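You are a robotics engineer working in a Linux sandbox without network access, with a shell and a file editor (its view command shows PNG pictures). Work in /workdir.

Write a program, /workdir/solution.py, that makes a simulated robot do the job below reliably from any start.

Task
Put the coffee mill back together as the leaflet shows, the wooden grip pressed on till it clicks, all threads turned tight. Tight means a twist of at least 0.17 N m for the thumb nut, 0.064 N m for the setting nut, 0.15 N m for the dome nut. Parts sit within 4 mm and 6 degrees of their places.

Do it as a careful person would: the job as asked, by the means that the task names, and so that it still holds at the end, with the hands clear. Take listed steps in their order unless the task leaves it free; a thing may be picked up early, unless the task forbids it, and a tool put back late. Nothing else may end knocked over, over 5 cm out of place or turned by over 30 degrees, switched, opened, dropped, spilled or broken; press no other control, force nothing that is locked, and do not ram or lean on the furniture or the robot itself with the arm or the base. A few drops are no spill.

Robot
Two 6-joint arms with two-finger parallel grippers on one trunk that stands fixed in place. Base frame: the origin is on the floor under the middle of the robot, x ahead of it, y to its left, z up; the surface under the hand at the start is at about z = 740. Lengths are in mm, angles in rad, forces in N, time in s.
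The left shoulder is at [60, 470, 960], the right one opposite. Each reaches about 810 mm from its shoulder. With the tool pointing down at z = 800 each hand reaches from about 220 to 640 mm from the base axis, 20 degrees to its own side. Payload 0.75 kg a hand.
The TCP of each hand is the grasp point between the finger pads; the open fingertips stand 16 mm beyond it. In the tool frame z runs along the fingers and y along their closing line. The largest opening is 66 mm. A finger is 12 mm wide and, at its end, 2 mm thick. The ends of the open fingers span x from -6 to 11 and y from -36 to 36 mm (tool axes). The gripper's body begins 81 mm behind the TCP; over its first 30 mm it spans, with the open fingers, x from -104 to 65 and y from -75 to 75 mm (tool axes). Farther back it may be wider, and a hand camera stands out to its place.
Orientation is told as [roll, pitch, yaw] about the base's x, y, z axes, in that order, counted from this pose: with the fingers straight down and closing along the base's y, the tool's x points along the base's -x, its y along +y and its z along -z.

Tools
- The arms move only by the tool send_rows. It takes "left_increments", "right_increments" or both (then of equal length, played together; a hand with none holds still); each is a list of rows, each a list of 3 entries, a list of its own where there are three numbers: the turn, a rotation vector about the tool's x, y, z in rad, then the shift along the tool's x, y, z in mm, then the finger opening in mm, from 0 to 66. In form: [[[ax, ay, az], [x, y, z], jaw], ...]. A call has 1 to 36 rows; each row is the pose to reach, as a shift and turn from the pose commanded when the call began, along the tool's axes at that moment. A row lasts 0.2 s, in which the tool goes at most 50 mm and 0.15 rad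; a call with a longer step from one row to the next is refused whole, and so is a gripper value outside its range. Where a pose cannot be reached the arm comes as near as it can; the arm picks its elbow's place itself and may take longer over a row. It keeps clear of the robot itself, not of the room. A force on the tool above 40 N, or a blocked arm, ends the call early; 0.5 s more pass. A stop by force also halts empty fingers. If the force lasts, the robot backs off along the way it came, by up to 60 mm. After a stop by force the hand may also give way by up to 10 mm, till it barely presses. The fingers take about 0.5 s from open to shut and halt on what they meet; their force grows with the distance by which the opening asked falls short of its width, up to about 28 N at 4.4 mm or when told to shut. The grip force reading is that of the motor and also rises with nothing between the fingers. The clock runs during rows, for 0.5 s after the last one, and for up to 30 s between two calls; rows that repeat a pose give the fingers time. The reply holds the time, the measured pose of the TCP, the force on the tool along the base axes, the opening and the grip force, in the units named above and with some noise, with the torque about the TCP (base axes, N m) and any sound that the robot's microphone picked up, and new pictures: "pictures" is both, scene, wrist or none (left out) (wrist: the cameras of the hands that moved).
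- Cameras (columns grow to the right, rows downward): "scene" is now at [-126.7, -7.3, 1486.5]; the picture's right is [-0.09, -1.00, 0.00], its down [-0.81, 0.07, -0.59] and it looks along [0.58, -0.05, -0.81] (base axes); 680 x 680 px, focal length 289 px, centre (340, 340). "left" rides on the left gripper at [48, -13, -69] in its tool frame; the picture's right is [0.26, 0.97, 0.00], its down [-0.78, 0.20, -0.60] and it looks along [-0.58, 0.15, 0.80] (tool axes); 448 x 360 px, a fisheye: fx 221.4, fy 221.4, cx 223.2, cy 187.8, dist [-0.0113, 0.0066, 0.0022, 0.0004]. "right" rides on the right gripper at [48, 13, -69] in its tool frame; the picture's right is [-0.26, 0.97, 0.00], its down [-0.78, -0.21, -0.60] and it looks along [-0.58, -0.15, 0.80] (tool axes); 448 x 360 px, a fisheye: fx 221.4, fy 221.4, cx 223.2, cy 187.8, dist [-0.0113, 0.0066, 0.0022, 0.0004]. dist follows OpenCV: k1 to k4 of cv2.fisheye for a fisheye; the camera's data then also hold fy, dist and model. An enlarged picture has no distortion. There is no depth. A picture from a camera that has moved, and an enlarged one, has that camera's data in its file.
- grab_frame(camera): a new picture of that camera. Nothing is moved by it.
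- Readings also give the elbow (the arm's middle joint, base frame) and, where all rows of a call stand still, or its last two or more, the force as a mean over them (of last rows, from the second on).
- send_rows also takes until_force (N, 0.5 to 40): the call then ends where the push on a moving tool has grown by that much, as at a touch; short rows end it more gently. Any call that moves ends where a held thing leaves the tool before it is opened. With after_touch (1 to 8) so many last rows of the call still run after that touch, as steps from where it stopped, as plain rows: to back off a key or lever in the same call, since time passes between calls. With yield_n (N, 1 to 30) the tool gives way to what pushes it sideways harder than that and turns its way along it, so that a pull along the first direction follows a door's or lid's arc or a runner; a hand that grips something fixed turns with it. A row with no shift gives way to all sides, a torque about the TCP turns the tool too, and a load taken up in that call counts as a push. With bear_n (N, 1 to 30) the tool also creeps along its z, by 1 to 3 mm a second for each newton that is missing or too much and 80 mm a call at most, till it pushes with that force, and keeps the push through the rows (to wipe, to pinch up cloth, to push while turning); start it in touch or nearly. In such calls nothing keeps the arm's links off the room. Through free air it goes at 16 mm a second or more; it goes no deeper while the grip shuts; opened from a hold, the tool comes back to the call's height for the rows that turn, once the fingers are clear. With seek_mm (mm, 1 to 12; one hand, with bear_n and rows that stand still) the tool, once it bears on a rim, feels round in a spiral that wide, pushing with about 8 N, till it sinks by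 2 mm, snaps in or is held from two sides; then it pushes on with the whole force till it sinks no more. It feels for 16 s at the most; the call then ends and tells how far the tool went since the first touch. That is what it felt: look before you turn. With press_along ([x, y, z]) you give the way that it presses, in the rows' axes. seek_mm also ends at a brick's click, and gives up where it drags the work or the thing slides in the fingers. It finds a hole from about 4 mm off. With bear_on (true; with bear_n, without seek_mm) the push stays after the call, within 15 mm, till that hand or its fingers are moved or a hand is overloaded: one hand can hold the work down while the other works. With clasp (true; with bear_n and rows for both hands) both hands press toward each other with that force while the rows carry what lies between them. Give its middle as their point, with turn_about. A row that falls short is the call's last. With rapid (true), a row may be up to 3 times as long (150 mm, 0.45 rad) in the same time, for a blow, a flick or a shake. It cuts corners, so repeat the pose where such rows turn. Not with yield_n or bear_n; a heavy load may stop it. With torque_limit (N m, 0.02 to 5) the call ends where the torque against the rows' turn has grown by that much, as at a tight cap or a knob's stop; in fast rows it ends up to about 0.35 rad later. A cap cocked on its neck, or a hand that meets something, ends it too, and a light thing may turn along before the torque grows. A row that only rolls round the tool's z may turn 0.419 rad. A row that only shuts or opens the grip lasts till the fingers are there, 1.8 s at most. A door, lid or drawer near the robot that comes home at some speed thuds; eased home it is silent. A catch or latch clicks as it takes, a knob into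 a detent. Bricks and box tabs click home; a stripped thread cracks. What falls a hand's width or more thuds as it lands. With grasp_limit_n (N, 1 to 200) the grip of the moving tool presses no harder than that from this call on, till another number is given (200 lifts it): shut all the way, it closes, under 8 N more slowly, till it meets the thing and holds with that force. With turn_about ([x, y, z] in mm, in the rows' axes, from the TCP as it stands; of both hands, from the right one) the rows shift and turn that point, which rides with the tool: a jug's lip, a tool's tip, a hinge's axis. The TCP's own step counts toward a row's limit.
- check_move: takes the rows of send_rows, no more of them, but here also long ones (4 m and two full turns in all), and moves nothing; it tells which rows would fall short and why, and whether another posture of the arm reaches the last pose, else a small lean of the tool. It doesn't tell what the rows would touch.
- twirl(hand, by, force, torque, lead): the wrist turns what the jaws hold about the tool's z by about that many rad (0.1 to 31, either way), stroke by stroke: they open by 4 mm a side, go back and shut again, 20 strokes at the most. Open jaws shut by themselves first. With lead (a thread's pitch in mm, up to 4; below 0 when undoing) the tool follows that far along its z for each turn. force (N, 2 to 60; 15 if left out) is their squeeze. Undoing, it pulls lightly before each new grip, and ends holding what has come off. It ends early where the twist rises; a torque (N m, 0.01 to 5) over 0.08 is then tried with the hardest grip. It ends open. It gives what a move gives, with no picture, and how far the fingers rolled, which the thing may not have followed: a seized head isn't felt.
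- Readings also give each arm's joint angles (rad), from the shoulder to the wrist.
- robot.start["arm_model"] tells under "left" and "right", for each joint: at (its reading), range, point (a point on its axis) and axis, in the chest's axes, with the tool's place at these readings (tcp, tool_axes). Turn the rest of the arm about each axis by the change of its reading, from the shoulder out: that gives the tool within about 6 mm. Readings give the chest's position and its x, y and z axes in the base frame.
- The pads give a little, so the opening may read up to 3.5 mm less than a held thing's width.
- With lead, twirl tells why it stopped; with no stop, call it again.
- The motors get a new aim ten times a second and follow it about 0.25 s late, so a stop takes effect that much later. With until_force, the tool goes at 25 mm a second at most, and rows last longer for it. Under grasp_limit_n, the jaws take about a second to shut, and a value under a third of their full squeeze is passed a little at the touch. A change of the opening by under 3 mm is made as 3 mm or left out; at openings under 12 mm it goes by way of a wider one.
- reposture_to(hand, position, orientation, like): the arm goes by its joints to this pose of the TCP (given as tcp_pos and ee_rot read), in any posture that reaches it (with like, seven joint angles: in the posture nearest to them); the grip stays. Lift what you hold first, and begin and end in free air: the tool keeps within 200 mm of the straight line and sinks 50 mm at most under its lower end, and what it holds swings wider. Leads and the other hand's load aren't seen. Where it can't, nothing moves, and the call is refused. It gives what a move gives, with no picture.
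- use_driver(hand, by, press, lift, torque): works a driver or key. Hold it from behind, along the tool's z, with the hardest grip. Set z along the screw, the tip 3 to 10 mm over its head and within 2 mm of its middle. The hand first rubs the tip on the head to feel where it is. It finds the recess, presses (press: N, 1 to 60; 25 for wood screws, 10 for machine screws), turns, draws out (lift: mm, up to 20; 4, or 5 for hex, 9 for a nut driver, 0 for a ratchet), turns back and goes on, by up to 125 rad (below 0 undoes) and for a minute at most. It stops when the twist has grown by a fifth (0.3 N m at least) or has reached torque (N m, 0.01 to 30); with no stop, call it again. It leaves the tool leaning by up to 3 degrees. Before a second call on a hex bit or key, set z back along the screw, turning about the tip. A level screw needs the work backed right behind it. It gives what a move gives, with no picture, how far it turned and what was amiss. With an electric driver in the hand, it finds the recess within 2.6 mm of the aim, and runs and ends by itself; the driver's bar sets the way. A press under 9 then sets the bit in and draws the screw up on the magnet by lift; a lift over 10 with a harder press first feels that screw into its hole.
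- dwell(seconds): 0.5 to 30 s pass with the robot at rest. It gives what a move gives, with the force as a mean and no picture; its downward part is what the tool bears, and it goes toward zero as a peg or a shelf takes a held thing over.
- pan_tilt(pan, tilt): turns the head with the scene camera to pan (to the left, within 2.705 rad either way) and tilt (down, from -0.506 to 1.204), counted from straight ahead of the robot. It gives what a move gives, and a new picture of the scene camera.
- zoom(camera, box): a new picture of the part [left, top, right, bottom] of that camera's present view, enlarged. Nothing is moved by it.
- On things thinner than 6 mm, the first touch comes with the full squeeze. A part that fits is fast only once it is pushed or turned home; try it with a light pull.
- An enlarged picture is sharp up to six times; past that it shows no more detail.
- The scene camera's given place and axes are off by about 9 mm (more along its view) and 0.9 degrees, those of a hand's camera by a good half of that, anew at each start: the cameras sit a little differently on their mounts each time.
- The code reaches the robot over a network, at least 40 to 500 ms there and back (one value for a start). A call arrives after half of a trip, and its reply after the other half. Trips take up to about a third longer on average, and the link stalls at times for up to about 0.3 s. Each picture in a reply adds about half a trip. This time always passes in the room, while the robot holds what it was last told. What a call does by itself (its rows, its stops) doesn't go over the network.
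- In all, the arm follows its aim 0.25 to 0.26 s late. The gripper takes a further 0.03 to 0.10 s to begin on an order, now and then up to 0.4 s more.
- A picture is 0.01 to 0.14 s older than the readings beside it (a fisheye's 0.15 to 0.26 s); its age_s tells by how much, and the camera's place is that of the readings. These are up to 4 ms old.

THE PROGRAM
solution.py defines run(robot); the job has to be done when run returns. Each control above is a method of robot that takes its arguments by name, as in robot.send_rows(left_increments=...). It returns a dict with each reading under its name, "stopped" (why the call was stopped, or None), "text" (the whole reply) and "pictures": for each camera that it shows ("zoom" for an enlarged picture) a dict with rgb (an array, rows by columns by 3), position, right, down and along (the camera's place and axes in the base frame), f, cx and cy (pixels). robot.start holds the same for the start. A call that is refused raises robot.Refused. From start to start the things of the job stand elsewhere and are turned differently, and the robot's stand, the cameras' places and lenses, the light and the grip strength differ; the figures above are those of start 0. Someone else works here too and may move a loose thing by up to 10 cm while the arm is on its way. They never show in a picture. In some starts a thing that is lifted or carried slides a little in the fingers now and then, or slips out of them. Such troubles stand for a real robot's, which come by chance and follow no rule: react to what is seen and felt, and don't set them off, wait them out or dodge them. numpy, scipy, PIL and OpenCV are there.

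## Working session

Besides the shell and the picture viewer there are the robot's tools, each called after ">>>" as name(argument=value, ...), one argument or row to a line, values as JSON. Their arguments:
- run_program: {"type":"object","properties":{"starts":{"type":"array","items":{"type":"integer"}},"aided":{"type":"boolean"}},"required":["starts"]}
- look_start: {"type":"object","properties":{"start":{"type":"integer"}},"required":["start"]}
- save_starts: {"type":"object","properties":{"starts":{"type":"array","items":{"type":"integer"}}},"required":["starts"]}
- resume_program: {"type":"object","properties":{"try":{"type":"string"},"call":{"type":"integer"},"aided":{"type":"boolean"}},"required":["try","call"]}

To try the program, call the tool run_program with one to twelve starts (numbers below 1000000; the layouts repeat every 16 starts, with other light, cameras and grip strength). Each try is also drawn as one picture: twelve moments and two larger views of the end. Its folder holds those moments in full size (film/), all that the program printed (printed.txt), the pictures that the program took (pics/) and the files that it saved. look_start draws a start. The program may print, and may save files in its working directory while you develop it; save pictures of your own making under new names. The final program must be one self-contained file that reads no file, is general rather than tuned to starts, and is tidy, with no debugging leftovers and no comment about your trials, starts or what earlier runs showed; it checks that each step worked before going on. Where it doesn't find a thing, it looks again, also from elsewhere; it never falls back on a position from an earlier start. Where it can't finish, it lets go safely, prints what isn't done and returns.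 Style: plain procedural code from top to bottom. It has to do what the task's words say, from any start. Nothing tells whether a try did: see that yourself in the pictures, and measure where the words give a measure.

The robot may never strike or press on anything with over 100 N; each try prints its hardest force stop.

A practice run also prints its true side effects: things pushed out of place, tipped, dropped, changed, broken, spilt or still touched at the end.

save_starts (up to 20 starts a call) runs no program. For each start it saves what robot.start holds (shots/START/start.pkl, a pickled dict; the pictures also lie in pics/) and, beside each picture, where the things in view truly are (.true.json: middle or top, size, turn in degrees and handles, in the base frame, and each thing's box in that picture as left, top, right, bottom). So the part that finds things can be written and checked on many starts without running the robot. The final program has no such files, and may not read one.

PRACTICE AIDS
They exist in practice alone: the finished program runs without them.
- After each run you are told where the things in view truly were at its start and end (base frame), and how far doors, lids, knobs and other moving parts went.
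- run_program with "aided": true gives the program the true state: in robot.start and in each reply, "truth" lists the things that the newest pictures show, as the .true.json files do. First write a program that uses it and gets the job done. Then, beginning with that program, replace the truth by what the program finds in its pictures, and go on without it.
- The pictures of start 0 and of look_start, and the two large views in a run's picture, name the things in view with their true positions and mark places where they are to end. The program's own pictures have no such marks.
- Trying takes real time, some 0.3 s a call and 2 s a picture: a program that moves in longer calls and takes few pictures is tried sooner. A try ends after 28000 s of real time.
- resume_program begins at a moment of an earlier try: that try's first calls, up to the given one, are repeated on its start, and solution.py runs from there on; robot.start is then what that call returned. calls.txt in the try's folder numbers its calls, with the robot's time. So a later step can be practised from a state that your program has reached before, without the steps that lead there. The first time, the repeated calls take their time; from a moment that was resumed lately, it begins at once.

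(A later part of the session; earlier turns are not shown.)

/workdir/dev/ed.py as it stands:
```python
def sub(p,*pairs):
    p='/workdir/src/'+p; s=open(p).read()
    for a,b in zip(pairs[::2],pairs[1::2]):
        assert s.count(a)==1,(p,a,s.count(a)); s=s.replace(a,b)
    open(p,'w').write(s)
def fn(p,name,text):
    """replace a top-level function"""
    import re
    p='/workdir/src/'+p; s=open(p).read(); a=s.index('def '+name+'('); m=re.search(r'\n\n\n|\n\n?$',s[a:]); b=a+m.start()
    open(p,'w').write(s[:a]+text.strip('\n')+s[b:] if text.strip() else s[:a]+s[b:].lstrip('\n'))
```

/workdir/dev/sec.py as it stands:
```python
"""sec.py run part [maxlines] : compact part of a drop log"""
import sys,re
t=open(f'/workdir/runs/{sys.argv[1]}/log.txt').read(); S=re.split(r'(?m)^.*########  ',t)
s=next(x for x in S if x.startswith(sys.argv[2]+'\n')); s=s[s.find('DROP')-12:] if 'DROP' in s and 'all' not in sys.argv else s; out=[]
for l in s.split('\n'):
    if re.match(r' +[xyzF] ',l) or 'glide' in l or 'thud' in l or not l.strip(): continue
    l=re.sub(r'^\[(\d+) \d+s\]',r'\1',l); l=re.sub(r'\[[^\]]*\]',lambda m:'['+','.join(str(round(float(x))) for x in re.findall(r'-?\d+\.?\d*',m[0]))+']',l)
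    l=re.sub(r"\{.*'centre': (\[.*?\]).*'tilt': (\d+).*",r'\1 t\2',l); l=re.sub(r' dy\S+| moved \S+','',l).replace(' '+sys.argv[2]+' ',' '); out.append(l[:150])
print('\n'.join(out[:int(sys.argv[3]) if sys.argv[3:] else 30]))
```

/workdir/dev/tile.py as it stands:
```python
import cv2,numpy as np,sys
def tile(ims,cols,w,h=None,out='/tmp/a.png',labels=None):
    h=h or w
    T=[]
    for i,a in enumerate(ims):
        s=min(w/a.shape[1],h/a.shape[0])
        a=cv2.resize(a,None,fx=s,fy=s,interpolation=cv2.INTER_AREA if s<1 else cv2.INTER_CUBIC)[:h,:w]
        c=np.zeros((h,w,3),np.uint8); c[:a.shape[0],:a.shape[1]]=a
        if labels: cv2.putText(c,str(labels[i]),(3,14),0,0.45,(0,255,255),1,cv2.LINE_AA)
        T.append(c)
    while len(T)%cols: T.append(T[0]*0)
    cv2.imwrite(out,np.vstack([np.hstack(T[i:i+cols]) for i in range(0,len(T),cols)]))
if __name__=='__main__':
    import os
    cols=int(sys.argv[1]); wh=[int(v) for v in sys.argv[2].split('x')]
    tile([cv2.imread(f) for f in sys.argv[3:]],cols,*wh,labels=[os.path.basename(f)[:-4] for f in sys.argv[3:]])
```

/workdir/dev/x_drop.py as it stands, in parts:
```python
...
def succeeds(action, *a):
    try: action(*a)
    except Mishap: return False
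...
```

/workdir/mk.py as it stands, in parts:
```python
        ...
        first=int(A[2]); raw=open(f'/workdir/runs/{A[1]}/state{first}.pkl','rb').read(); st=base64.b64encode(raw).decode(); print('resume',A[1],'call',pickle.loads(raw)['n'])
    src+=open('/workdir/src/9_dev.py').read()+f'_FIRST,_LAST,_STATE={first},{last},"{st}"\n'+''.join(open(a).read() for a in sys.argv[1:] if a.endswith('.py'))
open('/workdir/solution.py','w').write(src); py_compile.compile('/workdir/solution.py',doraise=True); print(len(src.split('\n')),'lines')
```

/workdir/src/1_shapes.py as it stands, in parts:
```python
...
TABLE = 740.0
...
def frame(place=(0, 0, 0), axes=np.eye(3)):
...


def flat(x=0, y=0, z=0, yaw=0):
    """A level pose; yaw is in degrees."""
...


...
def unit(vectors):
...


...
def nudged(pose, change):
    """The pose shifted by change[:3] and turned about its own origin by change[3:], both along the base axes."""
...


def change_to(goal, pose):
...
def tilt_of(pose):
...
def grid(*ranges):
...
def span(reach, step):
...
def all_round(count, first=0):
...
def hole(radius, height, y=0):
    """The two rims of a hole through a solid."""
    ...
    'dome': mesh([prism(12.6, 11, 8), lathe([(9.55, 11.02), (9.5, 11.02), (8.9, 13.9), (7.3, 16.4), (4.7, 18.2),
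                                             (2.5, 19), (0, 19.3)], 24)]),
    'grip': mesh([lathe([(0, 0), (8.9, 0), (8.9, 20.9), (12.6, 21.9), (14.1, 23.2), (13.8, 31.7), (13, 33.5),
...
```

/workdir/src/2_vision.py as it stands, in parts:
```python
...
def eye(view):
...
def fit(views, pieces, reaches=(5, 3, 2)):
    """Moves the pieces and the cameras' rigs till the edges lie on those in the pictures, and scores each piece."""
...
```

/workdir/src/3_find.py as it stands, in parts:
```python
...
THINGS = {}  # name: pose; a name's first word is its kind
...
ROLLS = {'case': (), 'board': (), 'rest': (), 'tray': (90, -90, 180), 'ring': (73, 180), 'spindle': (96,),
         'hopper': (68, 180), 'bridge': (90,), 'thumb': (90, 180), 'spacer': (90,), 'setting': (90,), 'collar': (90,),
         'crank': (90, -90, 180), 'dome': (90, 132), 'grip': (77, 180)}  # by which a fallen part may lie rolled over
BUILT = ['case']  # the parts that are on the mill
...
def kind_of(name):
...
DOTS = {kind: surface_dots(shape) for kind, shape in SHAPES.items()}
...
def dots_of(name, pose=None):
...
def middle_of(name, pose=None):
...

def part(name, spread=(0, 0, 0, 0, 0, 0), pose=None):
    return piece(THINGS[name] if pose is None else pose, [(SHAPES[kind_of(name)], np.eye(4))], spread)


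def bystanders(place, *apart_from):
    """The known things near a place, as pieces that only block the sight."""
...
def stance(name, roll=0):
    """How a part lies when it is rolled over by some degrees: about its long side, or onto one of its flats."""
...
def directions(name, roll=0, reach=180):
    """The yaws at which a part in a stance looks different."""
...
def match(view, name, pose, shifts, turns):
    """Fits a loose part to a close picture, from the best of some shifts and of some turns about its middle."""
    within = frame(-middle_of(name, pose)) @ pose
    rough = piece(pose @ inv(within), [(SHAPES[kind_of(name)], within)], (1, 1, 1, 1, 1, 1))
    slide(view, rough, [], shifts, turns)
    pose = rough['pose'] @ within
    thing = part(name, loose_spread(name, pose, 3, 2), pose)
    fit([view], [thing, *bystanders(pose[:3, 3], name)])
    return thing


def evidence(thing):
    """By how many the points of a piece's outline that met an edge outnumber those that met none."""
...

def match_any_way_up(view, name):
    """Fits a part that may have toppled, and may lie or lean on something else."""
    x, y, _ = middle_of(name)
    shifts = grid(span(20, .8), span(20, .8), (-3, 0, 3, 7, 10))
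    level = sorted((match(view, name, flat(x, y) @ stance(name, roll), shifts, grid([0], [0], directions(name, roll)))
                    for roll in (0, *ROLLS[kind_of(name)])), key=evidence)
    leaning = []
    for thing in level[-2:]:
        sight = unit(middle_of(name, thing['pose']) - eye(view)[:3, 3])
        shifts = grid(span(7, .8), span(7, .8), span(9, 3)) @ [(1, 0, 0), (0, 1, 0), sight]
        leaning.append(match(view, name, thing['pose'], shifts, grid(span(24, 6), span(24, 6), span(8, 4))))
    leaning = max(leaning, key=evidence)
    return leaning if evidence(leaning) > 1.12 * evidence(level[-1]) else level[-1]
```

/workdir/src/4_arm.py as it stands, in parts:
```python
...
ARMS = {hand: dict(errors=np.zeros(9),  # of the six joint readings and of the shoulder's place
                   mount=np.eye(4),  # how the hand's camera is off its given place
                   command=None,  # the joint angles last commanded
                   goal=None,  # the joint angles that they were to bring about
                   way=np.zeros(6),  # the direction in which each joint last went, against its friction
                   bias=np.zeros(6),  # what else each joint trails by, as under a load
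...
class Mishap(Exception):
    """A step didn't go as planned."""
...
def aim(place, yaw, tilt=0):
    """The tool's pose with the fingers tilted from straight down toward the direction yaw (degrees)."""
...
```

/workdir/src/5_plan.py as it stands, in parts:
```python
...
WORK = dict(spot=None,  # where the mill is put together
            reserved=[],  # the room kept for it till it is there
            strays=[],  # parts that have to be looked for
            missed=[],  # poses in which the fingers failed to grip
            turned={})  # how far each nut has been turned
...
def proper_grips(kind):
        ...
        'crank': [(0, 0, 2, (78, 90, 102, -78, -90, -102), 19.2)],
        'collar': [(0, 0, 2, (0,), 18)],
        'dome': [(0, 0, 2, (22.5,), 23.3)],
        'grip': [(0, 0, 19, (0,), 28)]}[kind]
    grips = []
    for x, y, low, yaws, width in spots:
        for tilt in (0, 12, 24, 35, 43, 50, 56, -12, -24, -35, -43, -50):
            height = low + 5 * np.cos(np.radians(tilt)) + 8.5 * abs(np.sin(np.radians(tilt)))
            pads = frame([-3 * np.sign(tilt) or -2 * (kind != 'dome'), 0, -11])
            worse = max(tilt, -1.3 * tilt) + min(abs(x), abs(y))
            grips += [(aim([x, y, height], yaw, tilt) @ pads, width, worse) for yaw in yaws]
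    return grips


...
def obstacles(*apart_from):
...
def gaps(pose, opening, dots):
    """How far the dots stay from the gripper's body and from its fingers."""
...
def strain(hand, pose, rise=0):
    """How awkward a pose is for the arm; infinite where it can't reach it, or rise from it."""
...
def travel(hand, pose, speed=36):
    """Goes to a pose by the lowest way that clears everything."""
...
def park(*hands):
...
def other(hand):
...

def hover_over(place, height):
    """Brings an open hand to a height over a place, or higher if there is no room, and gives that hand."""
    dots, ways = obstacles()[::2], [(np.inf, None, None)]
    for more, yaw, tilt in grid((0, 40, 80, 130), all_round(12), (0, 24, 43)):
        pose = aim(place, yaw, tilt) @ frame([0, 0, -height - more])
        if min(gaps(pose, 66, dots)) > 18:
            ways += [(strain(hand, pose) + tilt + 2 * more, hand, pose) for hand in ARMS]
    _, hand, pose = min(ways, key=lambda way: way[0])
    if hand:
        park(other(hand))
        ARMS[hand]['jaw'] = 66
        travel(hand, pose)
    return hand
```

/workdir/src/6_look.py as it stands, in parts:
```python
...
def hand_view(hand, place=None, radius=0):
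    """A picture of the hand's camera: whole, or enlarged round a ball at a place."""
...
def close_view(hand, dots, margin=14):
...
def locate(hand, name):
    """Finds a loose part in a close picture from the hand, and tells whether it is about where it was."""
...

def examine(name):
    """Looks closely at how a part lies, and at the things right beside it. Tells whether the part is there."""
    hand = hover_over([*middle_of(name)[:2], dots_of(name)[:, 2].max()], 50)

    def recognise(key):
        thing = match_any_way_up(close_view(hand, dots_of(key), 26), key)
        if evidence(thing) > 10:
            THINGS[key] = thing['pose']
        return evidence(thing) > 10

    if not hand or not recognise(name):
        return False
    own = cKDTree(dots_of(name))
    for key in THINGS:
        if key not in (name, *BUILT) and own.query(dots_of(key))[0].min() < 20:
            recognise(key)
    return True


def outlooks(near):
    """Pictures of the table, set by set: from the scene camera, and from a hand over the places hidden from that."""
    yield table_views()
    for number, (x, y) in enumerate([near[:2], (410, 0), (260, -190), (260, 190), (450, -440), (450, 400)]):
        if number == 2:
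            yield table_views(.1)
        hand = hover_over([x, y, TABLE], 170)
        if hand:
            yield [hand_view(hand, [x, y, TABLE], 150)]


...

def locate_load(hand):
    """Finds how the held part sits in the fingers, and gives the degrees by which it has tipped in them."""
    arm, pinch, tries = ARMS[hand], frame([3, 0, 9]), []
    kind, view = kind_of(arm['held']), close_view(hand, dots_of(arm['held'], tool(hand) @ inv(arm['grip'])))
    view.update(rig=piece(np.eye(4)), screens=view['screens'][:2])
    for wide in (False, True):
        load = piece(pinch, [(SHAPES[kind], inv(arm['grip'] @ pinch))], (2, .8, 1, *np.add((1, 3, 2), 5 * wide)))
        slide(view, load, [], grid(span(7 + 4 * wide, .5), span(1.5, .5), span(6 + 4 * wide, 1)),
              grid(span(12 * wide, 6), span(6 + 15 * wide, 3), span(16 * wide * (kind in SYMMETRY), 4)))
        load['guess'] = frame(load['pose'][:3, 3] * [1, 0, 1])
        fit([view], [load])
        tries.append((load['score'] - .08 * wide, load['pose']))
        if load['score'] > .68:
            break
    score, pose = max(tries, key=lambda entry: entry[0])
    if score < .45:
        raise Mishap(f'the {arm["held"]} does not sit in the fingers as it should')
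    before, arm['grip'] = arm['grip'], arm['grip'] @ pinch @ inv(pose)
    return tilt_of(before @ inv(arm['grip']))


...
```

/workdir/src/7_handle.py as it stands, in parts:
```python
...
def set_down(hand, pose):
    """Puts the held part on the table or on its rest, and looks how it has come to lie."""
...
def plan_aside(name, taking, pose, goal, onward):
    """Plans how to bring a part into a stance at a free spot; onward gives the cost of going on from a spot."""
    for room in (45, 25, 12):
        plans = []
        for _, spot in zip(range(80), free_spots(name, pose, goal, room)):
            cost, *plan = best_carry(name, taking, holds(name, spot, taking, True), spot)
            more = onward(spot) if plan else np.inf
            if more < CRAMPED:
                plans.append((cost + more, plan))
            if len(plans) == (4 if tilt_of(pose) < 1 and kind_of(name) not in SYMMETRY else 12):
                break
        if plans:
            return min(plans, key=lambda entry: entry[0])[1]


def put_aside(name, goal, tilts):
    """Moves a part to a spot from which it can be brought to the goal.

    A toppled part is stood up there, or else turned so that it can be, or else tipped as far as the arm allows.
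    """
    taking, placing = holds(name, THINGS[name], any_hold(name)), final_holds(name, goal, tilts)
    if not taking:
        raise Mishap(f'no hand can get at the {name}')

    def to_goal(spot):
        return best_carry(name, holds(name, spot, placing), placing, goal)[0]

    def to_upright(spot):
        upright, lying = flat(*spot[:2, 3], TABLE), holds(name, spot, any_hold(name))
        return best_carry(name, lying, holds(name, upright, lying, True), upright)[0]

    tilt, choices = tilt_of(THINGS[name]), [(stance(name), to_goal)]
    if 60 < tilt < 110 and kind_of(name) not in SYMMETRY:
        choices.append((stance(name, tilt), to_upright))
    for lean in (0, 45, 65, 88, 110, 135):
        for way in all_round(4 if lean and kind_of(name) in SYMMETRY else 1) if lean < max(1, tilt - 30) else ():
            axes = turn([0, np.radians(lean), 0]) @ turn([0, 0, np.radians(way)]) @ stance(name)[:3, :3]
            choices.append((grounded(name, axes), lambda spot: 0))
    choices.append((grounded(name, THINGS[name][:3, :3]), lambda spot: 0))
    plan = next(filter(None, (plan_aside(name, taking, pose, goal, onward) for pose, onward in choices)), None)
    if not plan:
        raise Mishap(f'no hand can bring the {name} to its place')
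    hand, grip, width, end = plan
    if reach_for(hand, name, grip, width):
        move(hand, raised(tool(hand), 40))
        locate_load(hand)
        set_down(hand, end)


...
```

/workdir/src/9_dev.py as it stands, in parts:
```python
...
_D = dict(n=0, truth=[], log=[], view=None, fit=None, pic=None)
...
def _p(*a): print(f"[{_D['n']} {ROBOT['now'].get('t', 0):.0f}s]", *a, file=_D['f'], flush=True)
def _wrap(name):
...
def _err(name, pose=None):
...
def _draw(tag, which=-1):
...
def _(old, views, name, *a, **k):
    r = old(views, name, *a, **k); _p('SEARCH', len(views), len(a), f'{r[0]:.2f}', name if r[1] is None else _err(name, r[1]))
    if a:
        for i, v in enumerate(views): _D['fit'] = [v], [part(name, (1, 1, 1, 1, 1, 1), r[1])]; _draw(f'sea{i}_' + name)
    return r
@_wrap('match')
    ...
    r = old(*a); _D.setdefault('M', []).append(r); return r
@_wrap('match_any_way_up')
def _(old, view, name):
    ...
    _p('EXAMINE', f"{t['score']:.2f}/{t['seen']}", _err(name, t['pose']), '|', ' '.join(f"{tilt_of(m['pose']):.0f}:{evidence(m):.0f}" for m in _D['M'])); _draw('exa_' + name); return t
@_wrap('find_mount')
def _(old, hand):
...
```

```bash
cd /workdir && python3 dev/sec.py 051_start14 crank 44 | tail -n 34 | cut -c1-130; python3 dev/ov.py 051_start14:0157_sea0_board 051_start14:exa_board 051_start7:0788_exa_dome 051_start14:0592_sea0_thumb 051_start14:0594_exa_thumb  051_start14:exa_crank; python3 dev/sec.py 051_start15 'thumb 2' 30| cut -c1-130
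```

```text
962 locate right True 0.63/279 [328,-271,752] y-18.3 t178.4
974 take right [336,-250,756] az-108/t-39 miss [1,1,1,0,0,0] w 10.9
976 load 0.63/187 [0,1,-1,2,-5,1] [327,-272,792] y-17.3 t173.5
987 let_go [393,-246,797] az151/t72 w 10.9
993 EXAMINE 0.48/169 [379,-244,768] y-109.0 t169.0 | 0:-55 82:-46 85:-54 174:-31 82:-36 169:-6
997 SEARCH 3 2 0.87 [476,-275,740] y-108.9 t0.0
999 EXAMINE 0.72/193 [472,-275,756] y70.2 t165.8 | 0:75 91:-87 88:-87 170:46 166:86 0:75
999 put_aside crank
1001 locate right True 0.63/267 [473,-274,750] y71.4 t172.5
1001 put_aside crank
1003 locate right True 0.54/291 [475,-274,752] y72.3 t172.9
1015 take right [454,-269,755] az-17/t-33 miss [1,-1,0,0,0,0] w 10.9
1017 load 0.59/147 [-5,0,4,2,-12,1] [474,-276,791] y72.0 t174.9
1028 let_go [393,-248,798] az152/t77 w 10.9
1034 EXAMINE 0.65/166 [368,-228,758] y-119.1 t99.4 | 0:-75 81:14 99:50 179:-54 80:43 97:23
1034 put_aside crank
1036 locate right True 0.62/243 [380,-232,753] y-127.1 t100.9
1036 put_aside crank
1038 locate right False 0.51/189 [383,-233,750] y-132.5 t100.1
1043 SEARCH 3 2 0.84 [461,-272,750] y-99.7 t89.0
1045 EXAMINE 0.79/215 [460,-273,749] y-125.3 t88.9 | 0:-67 89:125 88:23 175:-76 105:75 105:77
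1045 put_aside crank
1047 locate right True 0.74/224 [461,-272,750] y-65.0 t87.9
1058 take right [460,-279,760] az-25/t3 miss [0,0,1,0,0,0] w 13.9
1060 load 0.82/203 [-1,0,0,2,-7,0] [462,-273,787] y-48.8 t85.7
1068 let_go [406,-310,761] az-60/t-5 w 13.9
1073 EXAMINE 0.71/209 [396,-309,749] y-113.6 t88.6 | 0:-19 89:90 94:19 174:-16 70:29 101:21
1073 put_aside crank
1075 locate right True 0.65/281 [397,-309,749] y-57.2 t90.8
1085 take right [392,-308,760] az109/t-2 miss [0,-3,0,1,-1,1] w 13.9
1087 load 0.19/85 [7,-1,-5,-2,-3,18] [400,-307,790] y-84.5 t89.5
1094 let_go [402,-308,761] az120/t-0 w 13.9
1099 EXAMINE 0.76/234 [394,-312,749] y-113.7 t88.4 | 0:-24 88:120 89:-17 174:-22 71:49 104:26
1099 put_aside crank
(680, 680, 3) 23
479 DROP [298,153,740] [319,78,752] t148
488 SEARCH 3 2 0.47 [322,87,753] y166 ERR[3,9,-6] t178.4/148
490 EXAMINE 0.87/168 [316,76,744] y16 ERR[-3,1,-2] t31.2/148 | 0:-33 86:2 176:-47 31:125 64:64
490 put_aside thumb 2
493 locate left True 0.87/197 [318,76,743] y16 ERR[-1,2,-3] t31.9/148
506 take left [318,87,757] az92/t-32 miss [0,0,1,0,0,1] w 23.8
508 load 0.86/234 [0,1,0,0,0,-1] [315,77,781] y16 ERR[-1,2,-3] t31.7/148
517 let_go [261,239,756] az-1/t0 w 23.8
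522 EXAMINE 0.93/256 [257,240,754] y165 ERR[-3,1,2] t179.6/180 | 0:137 89:-25 180:219 0:137 180:218
522 put_aside thumb 2
524 locate left True 0.84/284 [257,240,753] y165 ERR[-3,1,1] t179.5/180
533 take left [261,232,755] az-60/t-40 miss [1,0,-2,0,-1,0] w 22.2
535 load 0.86/312 [-1,-1,1,3,1,-4] [256,240,792] y170 ERR[-2,2,0] t179.3/180
546 let_go [571,121,759] az0/t53 w 22.2
551 EXAMINE 0.81/156 [592,125,753] y-89 ERR[2,6,1] t90.3/90 | 0:-39 90:98 178:-61 16:-14 90:95
551 put_aside thumb 2
554 locate left True 0.66/185 [591,126,752] y-88 ERR[1,7,0] t90.5/90
566 take left [570,128,758] az-179/t-40 miss [0,-2,1,0,0,-1] w 22.2
568 MISHAP the does not sit in the fingers as it should
568 load 0.43/188 [0,-2,3,4,14,1] [590,129,789] y-88 ERR[2,3,-1] t90.2/90
581 let_go [570,126,757] az-179/t-41 w 22.2
587 EXAMINE 0.83/221 [577,125,753] y86 ERR[-1,5,1] t89.4/90 | 0:-45 89:147 176:-67 23:-37 89:158
593 put_aside thumb 2
595 locate left True 0.91/179 [577,126,753] y89 ERR[-1,6,1] t89.8/90
606 take left [584,125,765] az0/t20 miss [-2,-2,-1,1,0,0] w 22.4
608 load 0.85/298 [1,0,1,3,0,-2] [579,123,794] y79 ERR[-2,5,1] t88.9/89
617 let_go [462,119,766] az58/t20 w 22.4
622 EXAMINE 0.83/182 [456,116,753] y149 ERR[-2,5,1] t89.8/90 | 0:-48 90:122 177:-66 14:-46 90:129
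622 put_aside thumb 2
624 locate left True 0.87/189 [457,116,752] y151 ERR[0,6,0] t90.2/90
```

View /tmp/a.png

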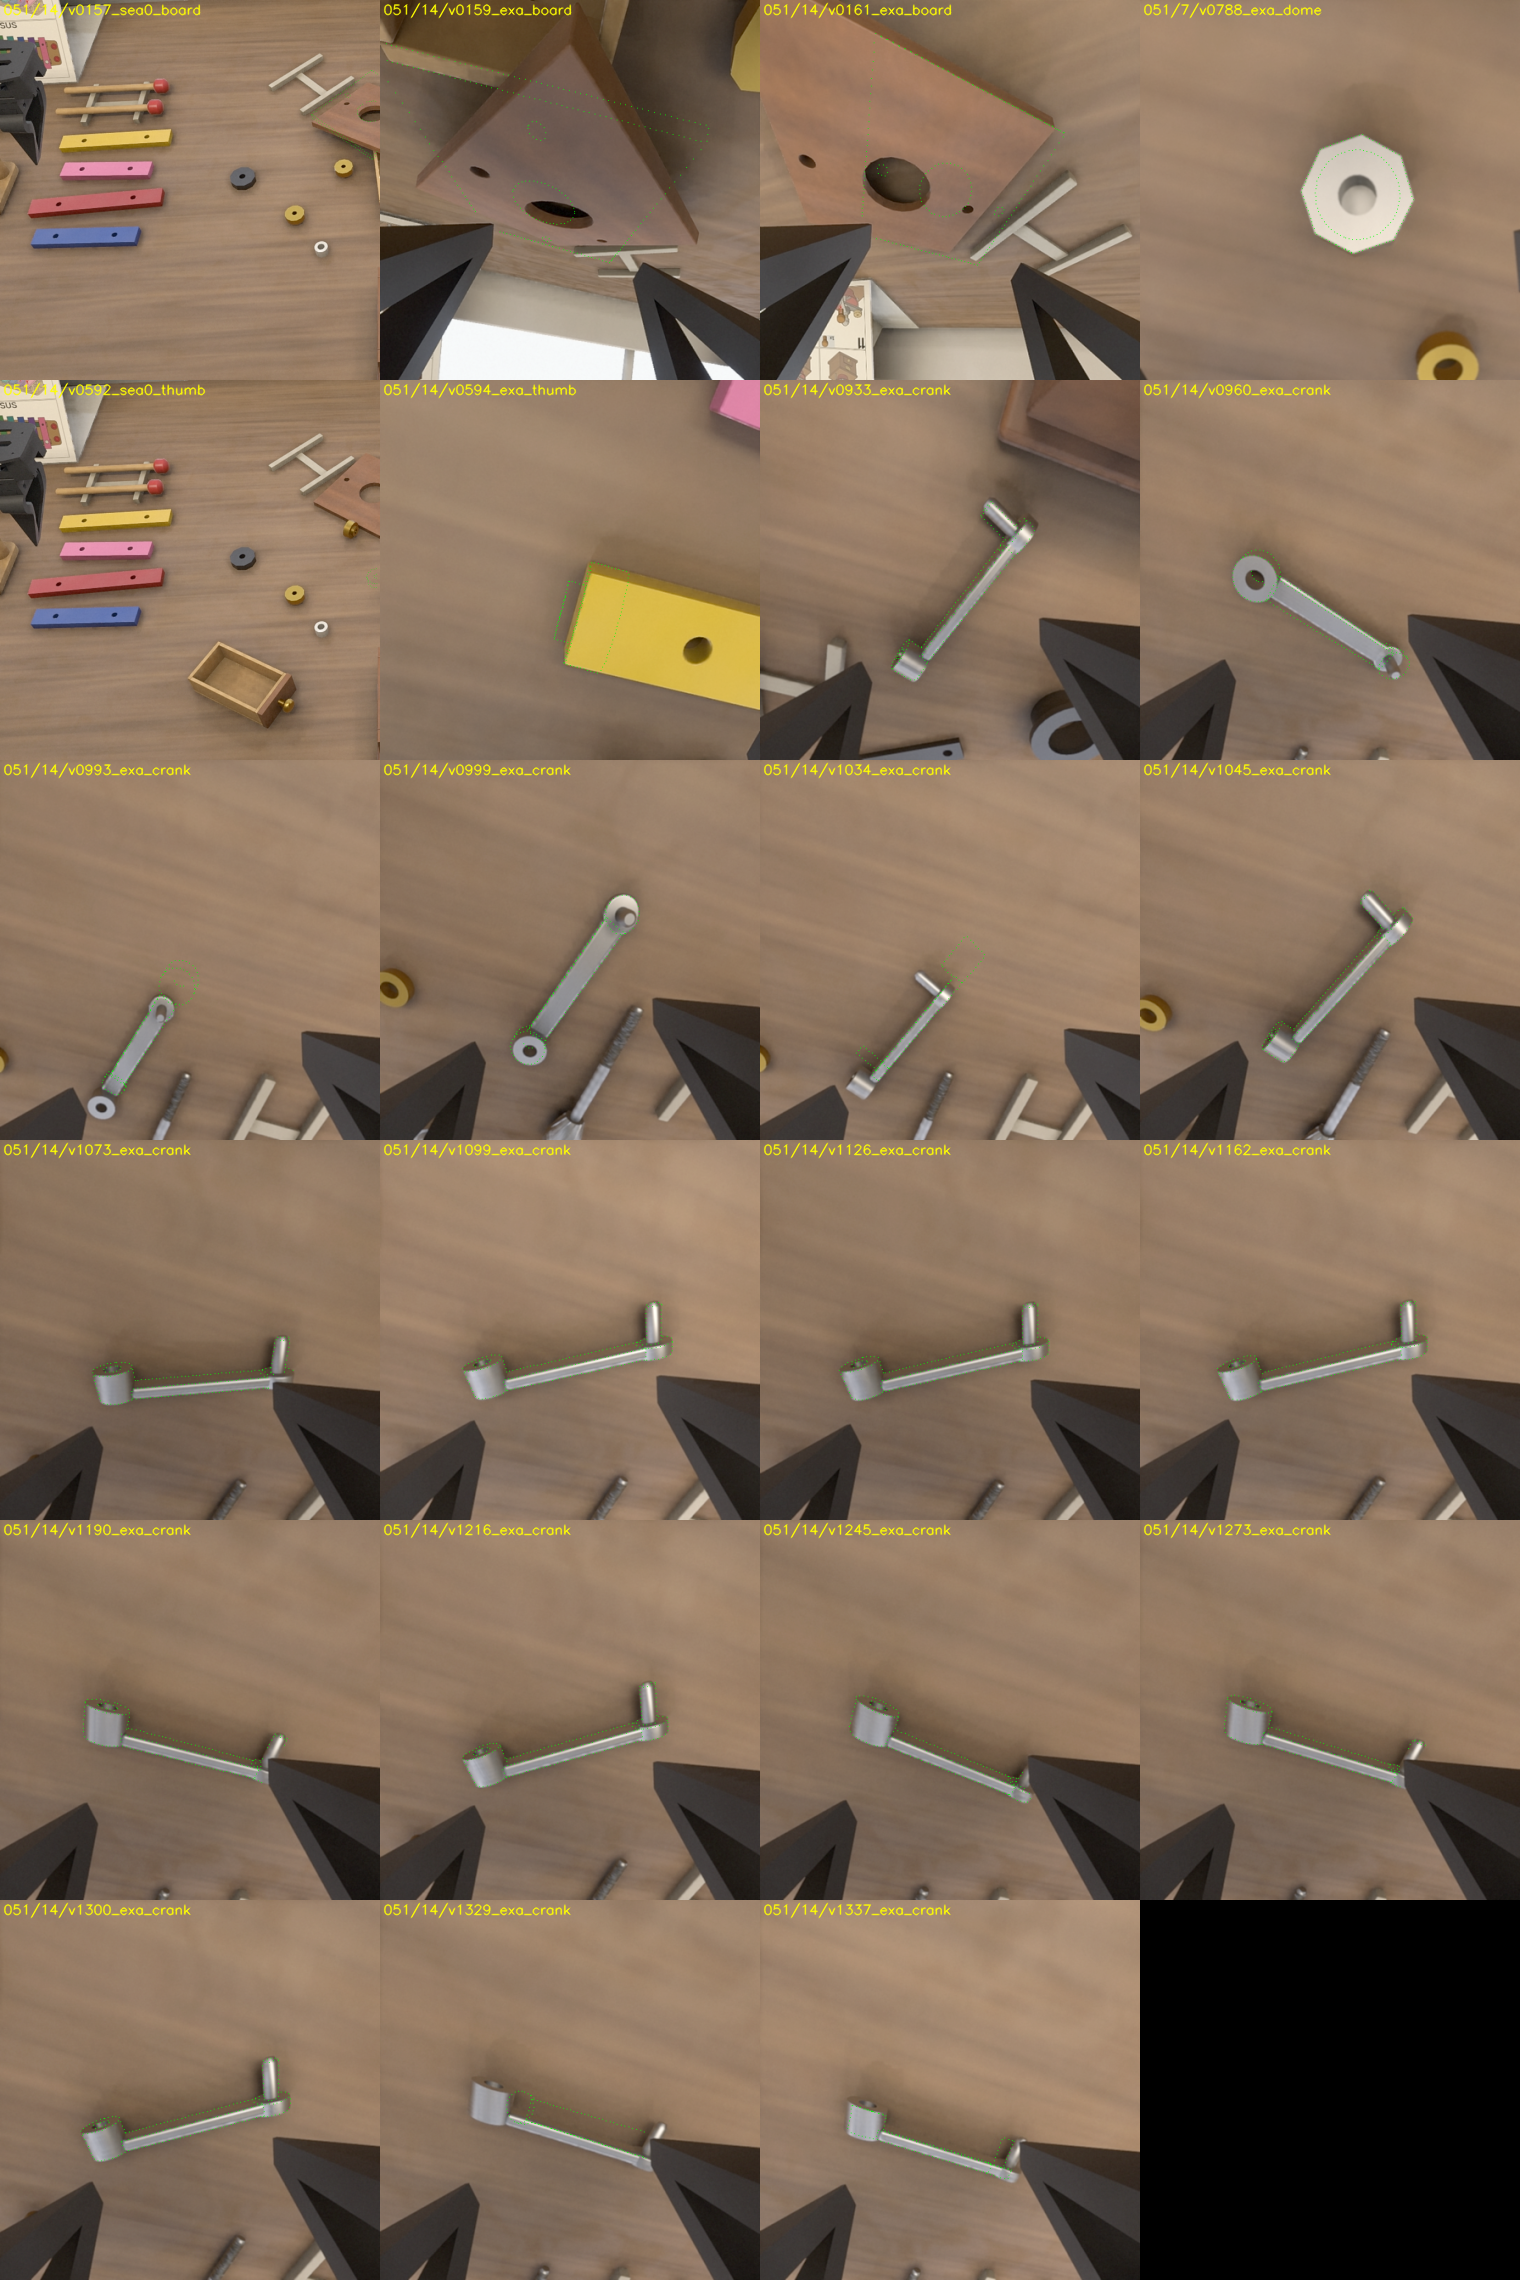

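```bash
cd /workdir && for a in "11 spacer" "14 spacer" "12 collar" "4 collar"; do set -- $a; python3 dev/sec.py 051_start$1 $2 8 all | cut -c1-140; grep -A14 "########  $2" runs/051_start$1/log.txt | grep -A4 -m1 glide | cut -c1-110; echo; done; python3 dev/sec.py 051_start8 collar 30 | tail -n 5 | cut -c1-140;  python3 dev/sec.py 051_start12 collar 30 | tail -n 5 | cut -c1-140; cat dev/ed.py
```

```text
spacer
500 locate left True 0.87/136 [462,164,741] y-0 ERR[-6,1,1] t0.0/0
512 MISHAP the fingers did not close on the as they should
512 take left [465,164,808] az30/t-24 miss [18,-1,-41,0,0,0] w 30.0
512 Traceback (most recent call last):
  File "solution.py", line 2193, in _main
    if reach_for(hand, name, H[][1], GRIPS[][1]][1]): break
       ~~~~~~~~~^^^^^^^^^^^^^^^^^^^^^^^^^^^^^^^^^^^^^^^^^^^
[508 986s] glide True -1.2 at0 [-2.4  1.1 -2. ] end [-2.4  1.1 -2.   1.8]
[512 993s] MISHAP the fingers did not close on the spacer as they should
[512 993s] take left spacer [465.1 163.8 808. ] az30/t-24 miss [ 17.5  -1.4 -41.3   0.1  -0.2  -0. ] w 30.0
[512 993s] Traceback (most recent call last):
  File "solution.py", line 2193, in _main

spacer
828 locate left True 0.86/151 [402,139,741] y-30 ERR[-4,1,1] t0.0/0
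840 MISHAP the fingers did not close on the as they should
840 take left [407,138,808] az-0/t-35 miss [25,0,-37,0,0,0] w 29.9
840 Traceback (most recent call last):
  File "solution.py", line 2193, in _main
    if reach_for(hand, name, H[][1], GRIPS[][1]][1]): break
       ~~~~~~~~~^^^^^^^^^^^^^^^^^^^^^^^^^^^^^^^^^^^^^^^^^^^
[837 1508s] glide True -1.2 at0 [-0.  -0.3  0.8] end [-0.  -0.3  0.8  1.2]
[840 1513s] MISHAP the fingers did not close on the spacer as they should
[840 1513s] take left spacer [407.  138.2 808.2] az-0/t-35 miss [ 25.3  -0.3 -37.2   0.   -0.2   0.1] w 29.9
[840 1513s] Traceback (most recent call last):
  File "solution.py", line 2193, in _main

collar
847 locate right True 0.78/149 [518,-356,740] y-0 ERR[2,0,0] t0.0/0
862 MISHAP the fingers did not close on the as they should
862 take right [523,-355,809] az30/t-23 miss [17,-1,-45,0,-1,0] w 32.0
862 Traceback (most recent call last):
  File "solution.py", line 2193, in _main
    if reach_for(hand, name, H[][1], GRIPS[][1]][1]): break
       ~~~~~~~~~^^^^^^^^^^^^^^^^^^^^^^^^^^^^^^^^^^^^^^^^^^^
[858 1376s] glide True -1.2 at0 [ 1.   0.5 -0.1] end [ 1.   0.5 -0.1  2.9]
[862 1382s] MISHAP the fingers did not close on the collar as they should
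[862 1382s] take right collar [ 523.2 -354.8  808.7] az30/t-23 miss [ 16.7  -1.1 -45.    0.1  -0.7   0.1] w 32
[862 1382s] Traceback (most recent call last):
  File "solution.py", line 2193, in _main

collar
675 locate right True 0.94/151 [464,-311,741] y0 ERR[-1,-3,1] t0.0/0
686 MISHAP the fingers did not close on the as they should
686 take right [467,-308,806] az45/t-24 miss [16,0,-42,0,0,0] w 32.1
686 Traceback (most recent call last):
  File "solution.py", line 2193, in _main
    if reach_for(hand, name, H[][1], GRIPS[][1]][1]): break
       ~~~~~~~~~^^^^^^^^^^^^^^^^^^^^^^^^^^^^^^^^^^^^^^^^^^^
[683 1200s] glide True -1.2 at0 [-0.5 -0.  -0.2] end [-0.5 -0.  -0.2  0.9]
[686 1206s] MISHAP the fingers did not close on the collar as they should
[686 1206s] take right collar [ 467.4 -308.   806.4] az45/t-24 miss [ 15.8  -0.5 -41.5  -0.1  -0.3   0.1] w 32
[686 1206s] Traceback (most recent call last):
  File "solution.py", line 2193, in _main

    try: old(hand, name, grip, width)
         ~~~^^^^^^^^^^^^^^^^^^^^^^^^^
  File "solution.py", line 1448, in take
    raise Mishap(f'the fingers did not close on the {name} as they should')
<run_path>.Mishap: the fingers did not close on the as they should
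def sub(p,*pairs):
    p='/workdir/src/'+p; s=open(p).read()
    for a,b in zip(pairs[::2],pairs[1::2]):
        assert s.count(a)==1,(p,a,s.count(a)); s=s.replace(a,b)
    open(p,'w').write(s)
def fn(p,name,text):
    """replace a top-level function"""
    import re
    p='/workdir/src/'+p; s=open(p).read(); a=s.index('def '+name+'('); m=re.search(r'\n\n\n|\n\n?$',s[a:]); b=a+m.start()
    open(p,'w').write(s[:a]+text.strip('\n')+s[b:] if text.strip() else s[:a]+s[b:].lstrip('\n'))Traceback (most recent call last):
  File "/workdir/dev/sec.py", line 4, in <module>
    s=next(x for x in S if x.startswith(sys.argv[2]+'\n')); s=s[s.find('DROP')-12:] if 'DROP' in s and 'all' not in sys.argv else s; out=[]
StopIteration
```

```bash
cd /workdir && mkdir -p backup/src_f && cp src/*.py backup/src_f/ && python3 - <<'E'
exec(open('/workdir/dev/ed.py').read())
sub('5_plan.py',"pads = frame([-3 * np.sign(tilt) or -2 * (kind != 'dome'), 0, -11])","pads = frame([0 if kind == 'dome' and not tilt else -2 - (tilt > 0), 0, -11])")
fn('5_plan.py','hover_over','''
def hover_over(place, height):
    """Brings an open hand to a height over a place, or higher if there is no room there.

    Yields that hand twice: with its camera on one side of the place, and on the other.
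    """
    dots, ways = obstacles()[::2], [(np.inf, None, ())]
    for more, yaw, tilt in grid((0, 40, 80, 130), all_round(12), (0, 24, 43)):
        poses = [aim(place, yaw, tilt) @ flat(0, 0, -height - more, about) for about in (-65, 65)]
        if min(min(gaps(pose, 66, dots)) for pose in poses) > 18:
            ways += [(max(strain(hand, pose) for pose in poses) + tilt + 2 * more, hand, poses) for hand in ARMS]
    _, hand, poses = min(ways, key=lambda way: way[0])
    for pose in poses:
        park(other(hand))
        ARMS[hand]['jaw'] = 66
        travel(hand, pose)
        yield hand
''')
sub('1_shapes.py',"(2.5, 19), (0, 19.3)], 24)]),","(2.5, 19), (0, 19.3)], 24), hole(4.3, 9)]),")
sub('3_find.py',"'dome': (90, 132)","'dome': (90, 132, 160)",
'''def part(name, spread''','''def size_of(name):
    return np.ptp(DOTS[kind_of(name)], axis=0).max()


def part(name, spread''',
'''    fit([view], [thing, *bystanders(pose[:3, 3], name)])
    return thing
''','''    fit([view], [thing, *bystanders(pose[:3, 3], name)])
    thing['score'] += .1 * (name == 'spindle')  # its flanks mirror the table
    return thing
''')
fn('3_find.py','match_any_way_up','''
def match_any_way_up(view, name):
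    """Fits a part in each of its stances, and in the best two of them as if it leaned on something."""
    (x, y, _), scale = middle_of(name), max(1, size_of(name) / 70)
    shifts = scale * grid(span(20, .8), span(20, .8), (-2, 0, 3, 7, 10))
    fits = [match(view, name, flat(x, y) @ stance(name, roll), shifts, grid([0], [0], directions(name, roll)))
            for roll in (0, *ROLLS[kind_of(name)])]
    for thing in sorted(fits, key=evidence)[-2:]:
        sight = unit(middle_of(name, thing['pose']) - eye(view)[:3, 3])
        shifts = scale * grid(span(7, .8), span(7, .8), span(9, 3)) @ [(1, 0, 0), (0, 1, 0), sight]
        leaning = match(view, name, thing['pose'], shifts, grid(span(24, 6), span(24, 6), span(8, 4)))
        fits.append(dict(leaning, doubt=.12))
    return fits


def recognise(views, name):
    """Finds how a part lies from two close pictures, each checking the other. Tells whether they show the part."""
    ways = []
    for first, second in (views, views[::-1]):
        for thing in match_any_way_up(first, name):
            check = match(second, name, thing['pose'], grid(span(7, .7), span(7, .7), [0]), [(0, 0, 0)])
            pose = nudged(thing['pose'], change_to(check['pose'], thing['pose']) / 2)
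            under_table = max(0, TABLE - 4 - dots_of(name, pose)[:, 2].min())
            ways.append(((evidence(thing) + evidence(check)) * (1 - thing.get('doubt', 0)) - 10 * under_table, pose))
    weight, pose = max(ways, key=lambda way: way[0])
    if weight > 25:
        THINGS[name] = pose
    return weight > 25
''')
fn('6_look.py','examine','''
def examine(name):
    """Looks closely at how a part lies, and at the things right beside it. Tells whether the part is there."""
    own = cKDTree(dots_of(name))
    views = {key: [] for key in (name, *THINGS) if key not in BUILT and own.query(dots_of(key))[0].min() < 22}
    for hand in hover_over([*middle_of(name)[:2], own.maxes[2]], max(50, size_of(name) - 15)):
        for key in views:
            if key == name or not locate(hand, key):
                views[key].append(close_view(hand, dots_of(key), 26))
    return name in [key for key in views if len(views[key]) == 2 and recognise(views[key], key)]
''')
sub('6_look.py','''        hand = hover_over([x, y, TABLE], 170)
        if hand:
            yield [hand_view(hand, [x, y, TABLE], 150)]
''','''        yield [hand_view(hand, [x, y, TABLE], 150) for hand in hover_over([x, y, TABLE], 170)]
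''')
sub('7_handle.py','''    if not taking:
        raise Mishap(f'no hand can get at the {name}')

''','''
''','''    if not plan:
        raise Mishap(f'no hand can bring the {name} to its place')
    hand, grip''','''    if not plan:
        WORK['strays'].append(name)
        raise Mishap(f'no hand can move the {name}')
    hand, grip''','''        locate_load(hand)
        set_down(hand, end)''','''        succeeds(locate_load, hand)
        set_down(hand, end)''',
'''    for room in (45, 25, 12):
        plans = []''','''    for room in (45, 25, 12) if taking else ():
        plans = []''')
s=open('/workdir/src/9_dev.py').read()
a=s.index("@_wrap('match_any_way_up')"); b=s.index("@_wrap('find_mount')")
s=s[:a]+'''@_wrap('recognise')
def _(old, views, name):
    _D['M'] = []; r = old(views, name); M = _D['M']; n = len(M) // 4; L = [(M[k + i], M[k + n + i]) for k in (0, 2 * n) for i in range(n)]
    L.sort(key=lambda p: -evidence(p[0]) - evidence(p[1]))
    _p('EXAMINE', r, _err(name), '|', ' '.join(f"{tilt_of(a['pose']):.0f}:{evidence(a):.0f}+{evidence(b):.0f}" for a, b in L[:5]))
    for i, v in enumerate(views): _D['fit'] = [v], [part(name, (1, 1, 1, 1, 1, 1))]; _draw(f'exa{i}_' + name)
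    return r
'''+s[b:]
s=s.replace("if a:\n        for i, v in enumerate(views)","if a and r[1] is not None:\n        for i, v in enumerate(views)")
open('/workdir/src/9_dev.py','w').write(s)
E
cat dev/lib.py | head -30; grep -n "hover_over\|examine" dev/mock.py dev/mock2.py; ./mk.py && cd dev && (time python3 mock.py) 2>&1 | tail -n 24 | cut -c1-200
```

```text
import glob,pickle,time,sys
for _f in sorted(glob.glob('/workdir/src/[0-8]*.py')): exec(compile(open(_f).read(),_f,'exec'))
np.set_printoptions(precision=2,suppress=True,linewidth=200)
NAMES={'mill case':'case','grounds tray':'tray','top board':'board','burr ring':'ring','burr spindle':'spindle','red hopper':'hopper','iron bridge':'bridge','white spacer':'spacer','mill crank':'crank','brass collar':'collar','thumb nut':'thumb','setting nut':'setting','dome nut':'dome','wooden grip':'grip'}
def from_truth(truth):
    B={}
    for t in truth:
        if t['name'] not in NAMES: continue
        k=NAMES[t['name']]; T=flat(*t['centre'][:2],t['foot_top_z'][0],t['yaw']+90)
        if k=='crank': T=T@flat(0,39,0)
        B[k+' 2' if k in B else k]=T
    return B
def drawn(view,pieces,scale=1,gamma=.7):
    im=cv2.resize((255*(view['rgb'][:,:,::-1]/255.)**gamma).astype('uint8'),None,fx=scale,fy=scale,interpolation=cv2.INTER_CUBIC)
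    for i,(P,_) in enumerate(outline(view,pieces,4)):
        for u in (pixel(view,P)+.5)*scale-.5: im[int(round(u[1])),int(round(u[0]))]=[(0,255,0),(255,255,0),(255,0,255),(0,255,255)][i%4]
    return im
def state(run,n):
    S=pickle.load(open(f'/workdir/runs/{run}/state{n}.pkl','rb')); THINGS.clear(); THINGS.update(S['THINGS']); BUILT[:]=S['BUILT']; WORK.update(S['WORK']); SCENE.update(S['SCENE']); ROBOT['now']=S['now']
    for h in ARMS: ARMS[h].update(S['ARMS'][h])
dev/mock2.py:12:examine=settle
2191 lines
== 6 case:r:az-2/t50>az-266/t50@262,-0,94 board:l:az2/t43>az-86/t43 tray:r:az6/t35>az-266/t35@265,-50,94 ring:r:az35/t-0>az49/t0 spindle:r:az17/t-0>az64/t0 hopper:r:az-62/t-0>az49/t-0 bridge:r:az-236/
   sim 1172s calls 561 cpu 10
== 7 tray:r:az-172/t-0>az-180/t0@475,-40,0 case:r:az-4/t43>az-266/t43@262,-0,94 board:l:az-240/t-35>az-0/t-35@440,200,-90 board:l:az-90/t-0>az-86/t-0 tray:r:az0/t35>az-266/t35@265,-50,94 ring:r:az-18/
   sim 1261s calls 601 cpu 12
== 8 case:r:az83/t24>az-176/t24@262,0,94 board:l:az17/t35>az-86/t35 tray:l:az-6/t12>az30/t12@476,58,30 tray:r:az30/t35>az-266/t35@265,-50,94 ring:r:az-26/t12>az34/t12 spindle:r:az26/t12>az64/t12 hoppe
   sim 1210s calls 580 cpu 10
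== 9 thumb:l:az-194/t-0>az-30/t0@340,200,-165 case:r:az-6/t50>az-266/t50@262,16,94 board:l:az10/t35>az-86/t35 tray:l:az-18/t12>az0/t12@475,20,0 tray:r:az0/t35>az-266/t35@265,-34,94 ring:r:az54/t12>az3
   sim 1270s calls 603 cpu 12
== 10 tray:l:az13/t-0>az60/t0@318,216,60 case:r:az-6/t43>az-266/t43@262,-0,94 board:l:az20/t43>az-86/t43 tray:r:az60/t43>az-266/t43@265,-50,94 ring:r:az-211/t-0>az49/t0 spindle:r:az29/t-0>az64/t0 hopp
   sim 1225s calls 582 cpu 10
== 11 collar:r:az33/t-0>az30/t-0@380,-280,-15 case:r:az90/t35>az-176/t35@262,-0,94 board:l:az-30/t43>az-86/t43 tray:l:az25/t-12>az90/t-12@440,35,90 tray:r:az90/t35>az-266/t35@265,-50,94 ring:r:az-195/
   sim 1253s calls 601 cpu 12
== 12 tray:l:az34/t-12>az-270/t-12@440,55,90 case:r:az10/t43>az-266/t43@262,-0,94 board:l:az8/t50>az-86/t50 tray:r:az-270/t35>az-266/t35@265,-50,94 ring:r:az27/t12>az34/t12 spindle:r:az22/t-0>az64/t-0
   sim 1220s calls 582 cpu 12
== 13 case:r:az77/t24>az-176/t24@262,0,94 board:l:az-245/t-43>az0/t-43@280,240,-90 board:l:az-90/t-0>az-86/t-0 tray:l:az3/t12>az30/t12@476,58,30 tray:r:az30/t35>az-266/t35@265,-50,94 ring:r:az33/t12>a
   sim 1252s calls 601 cpu 13
== 14 case:r:az4/t50>az-266/t50@262,-0,94 board:l:az-32/t43>az-86/t43 tray:r:az6/t35>az-266/t35@265,-50,94 ring:r:az28/t12>az34/t12 spindle:r:az20/t-0>az64/t0 hopper:r:az-254/t0>az-206/t-0 bridge:r:az
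   sim 1167s calls 560 cpu 10
== 15 thumb:l:az-165/t-0>az-60/t-0@320,180,105 collar:r:az8/t-0>az45/t-0@440,-100,30 case:r:az8/t35>az-266/t35@262,-0,94 board:l:az-241/t-35>az-240/t-35@560,99,30 board:l:az30/t12>az-86/t12 tray:l:az-
   sim 1356s calls 645 cpu 18

real	3m13.410s
user	3m13.377s
sys	0m0.042s
```

```bash
cd /workdir && echo "
_NAMES=['board','tray','spindle','bridge','thumb','spacer','crank','collar','dome','grip']; _COUNT=9" > dev/n1.py && ./mk.py dev/x_drop.py dev/n1.py
```

```text
2235 lines
```

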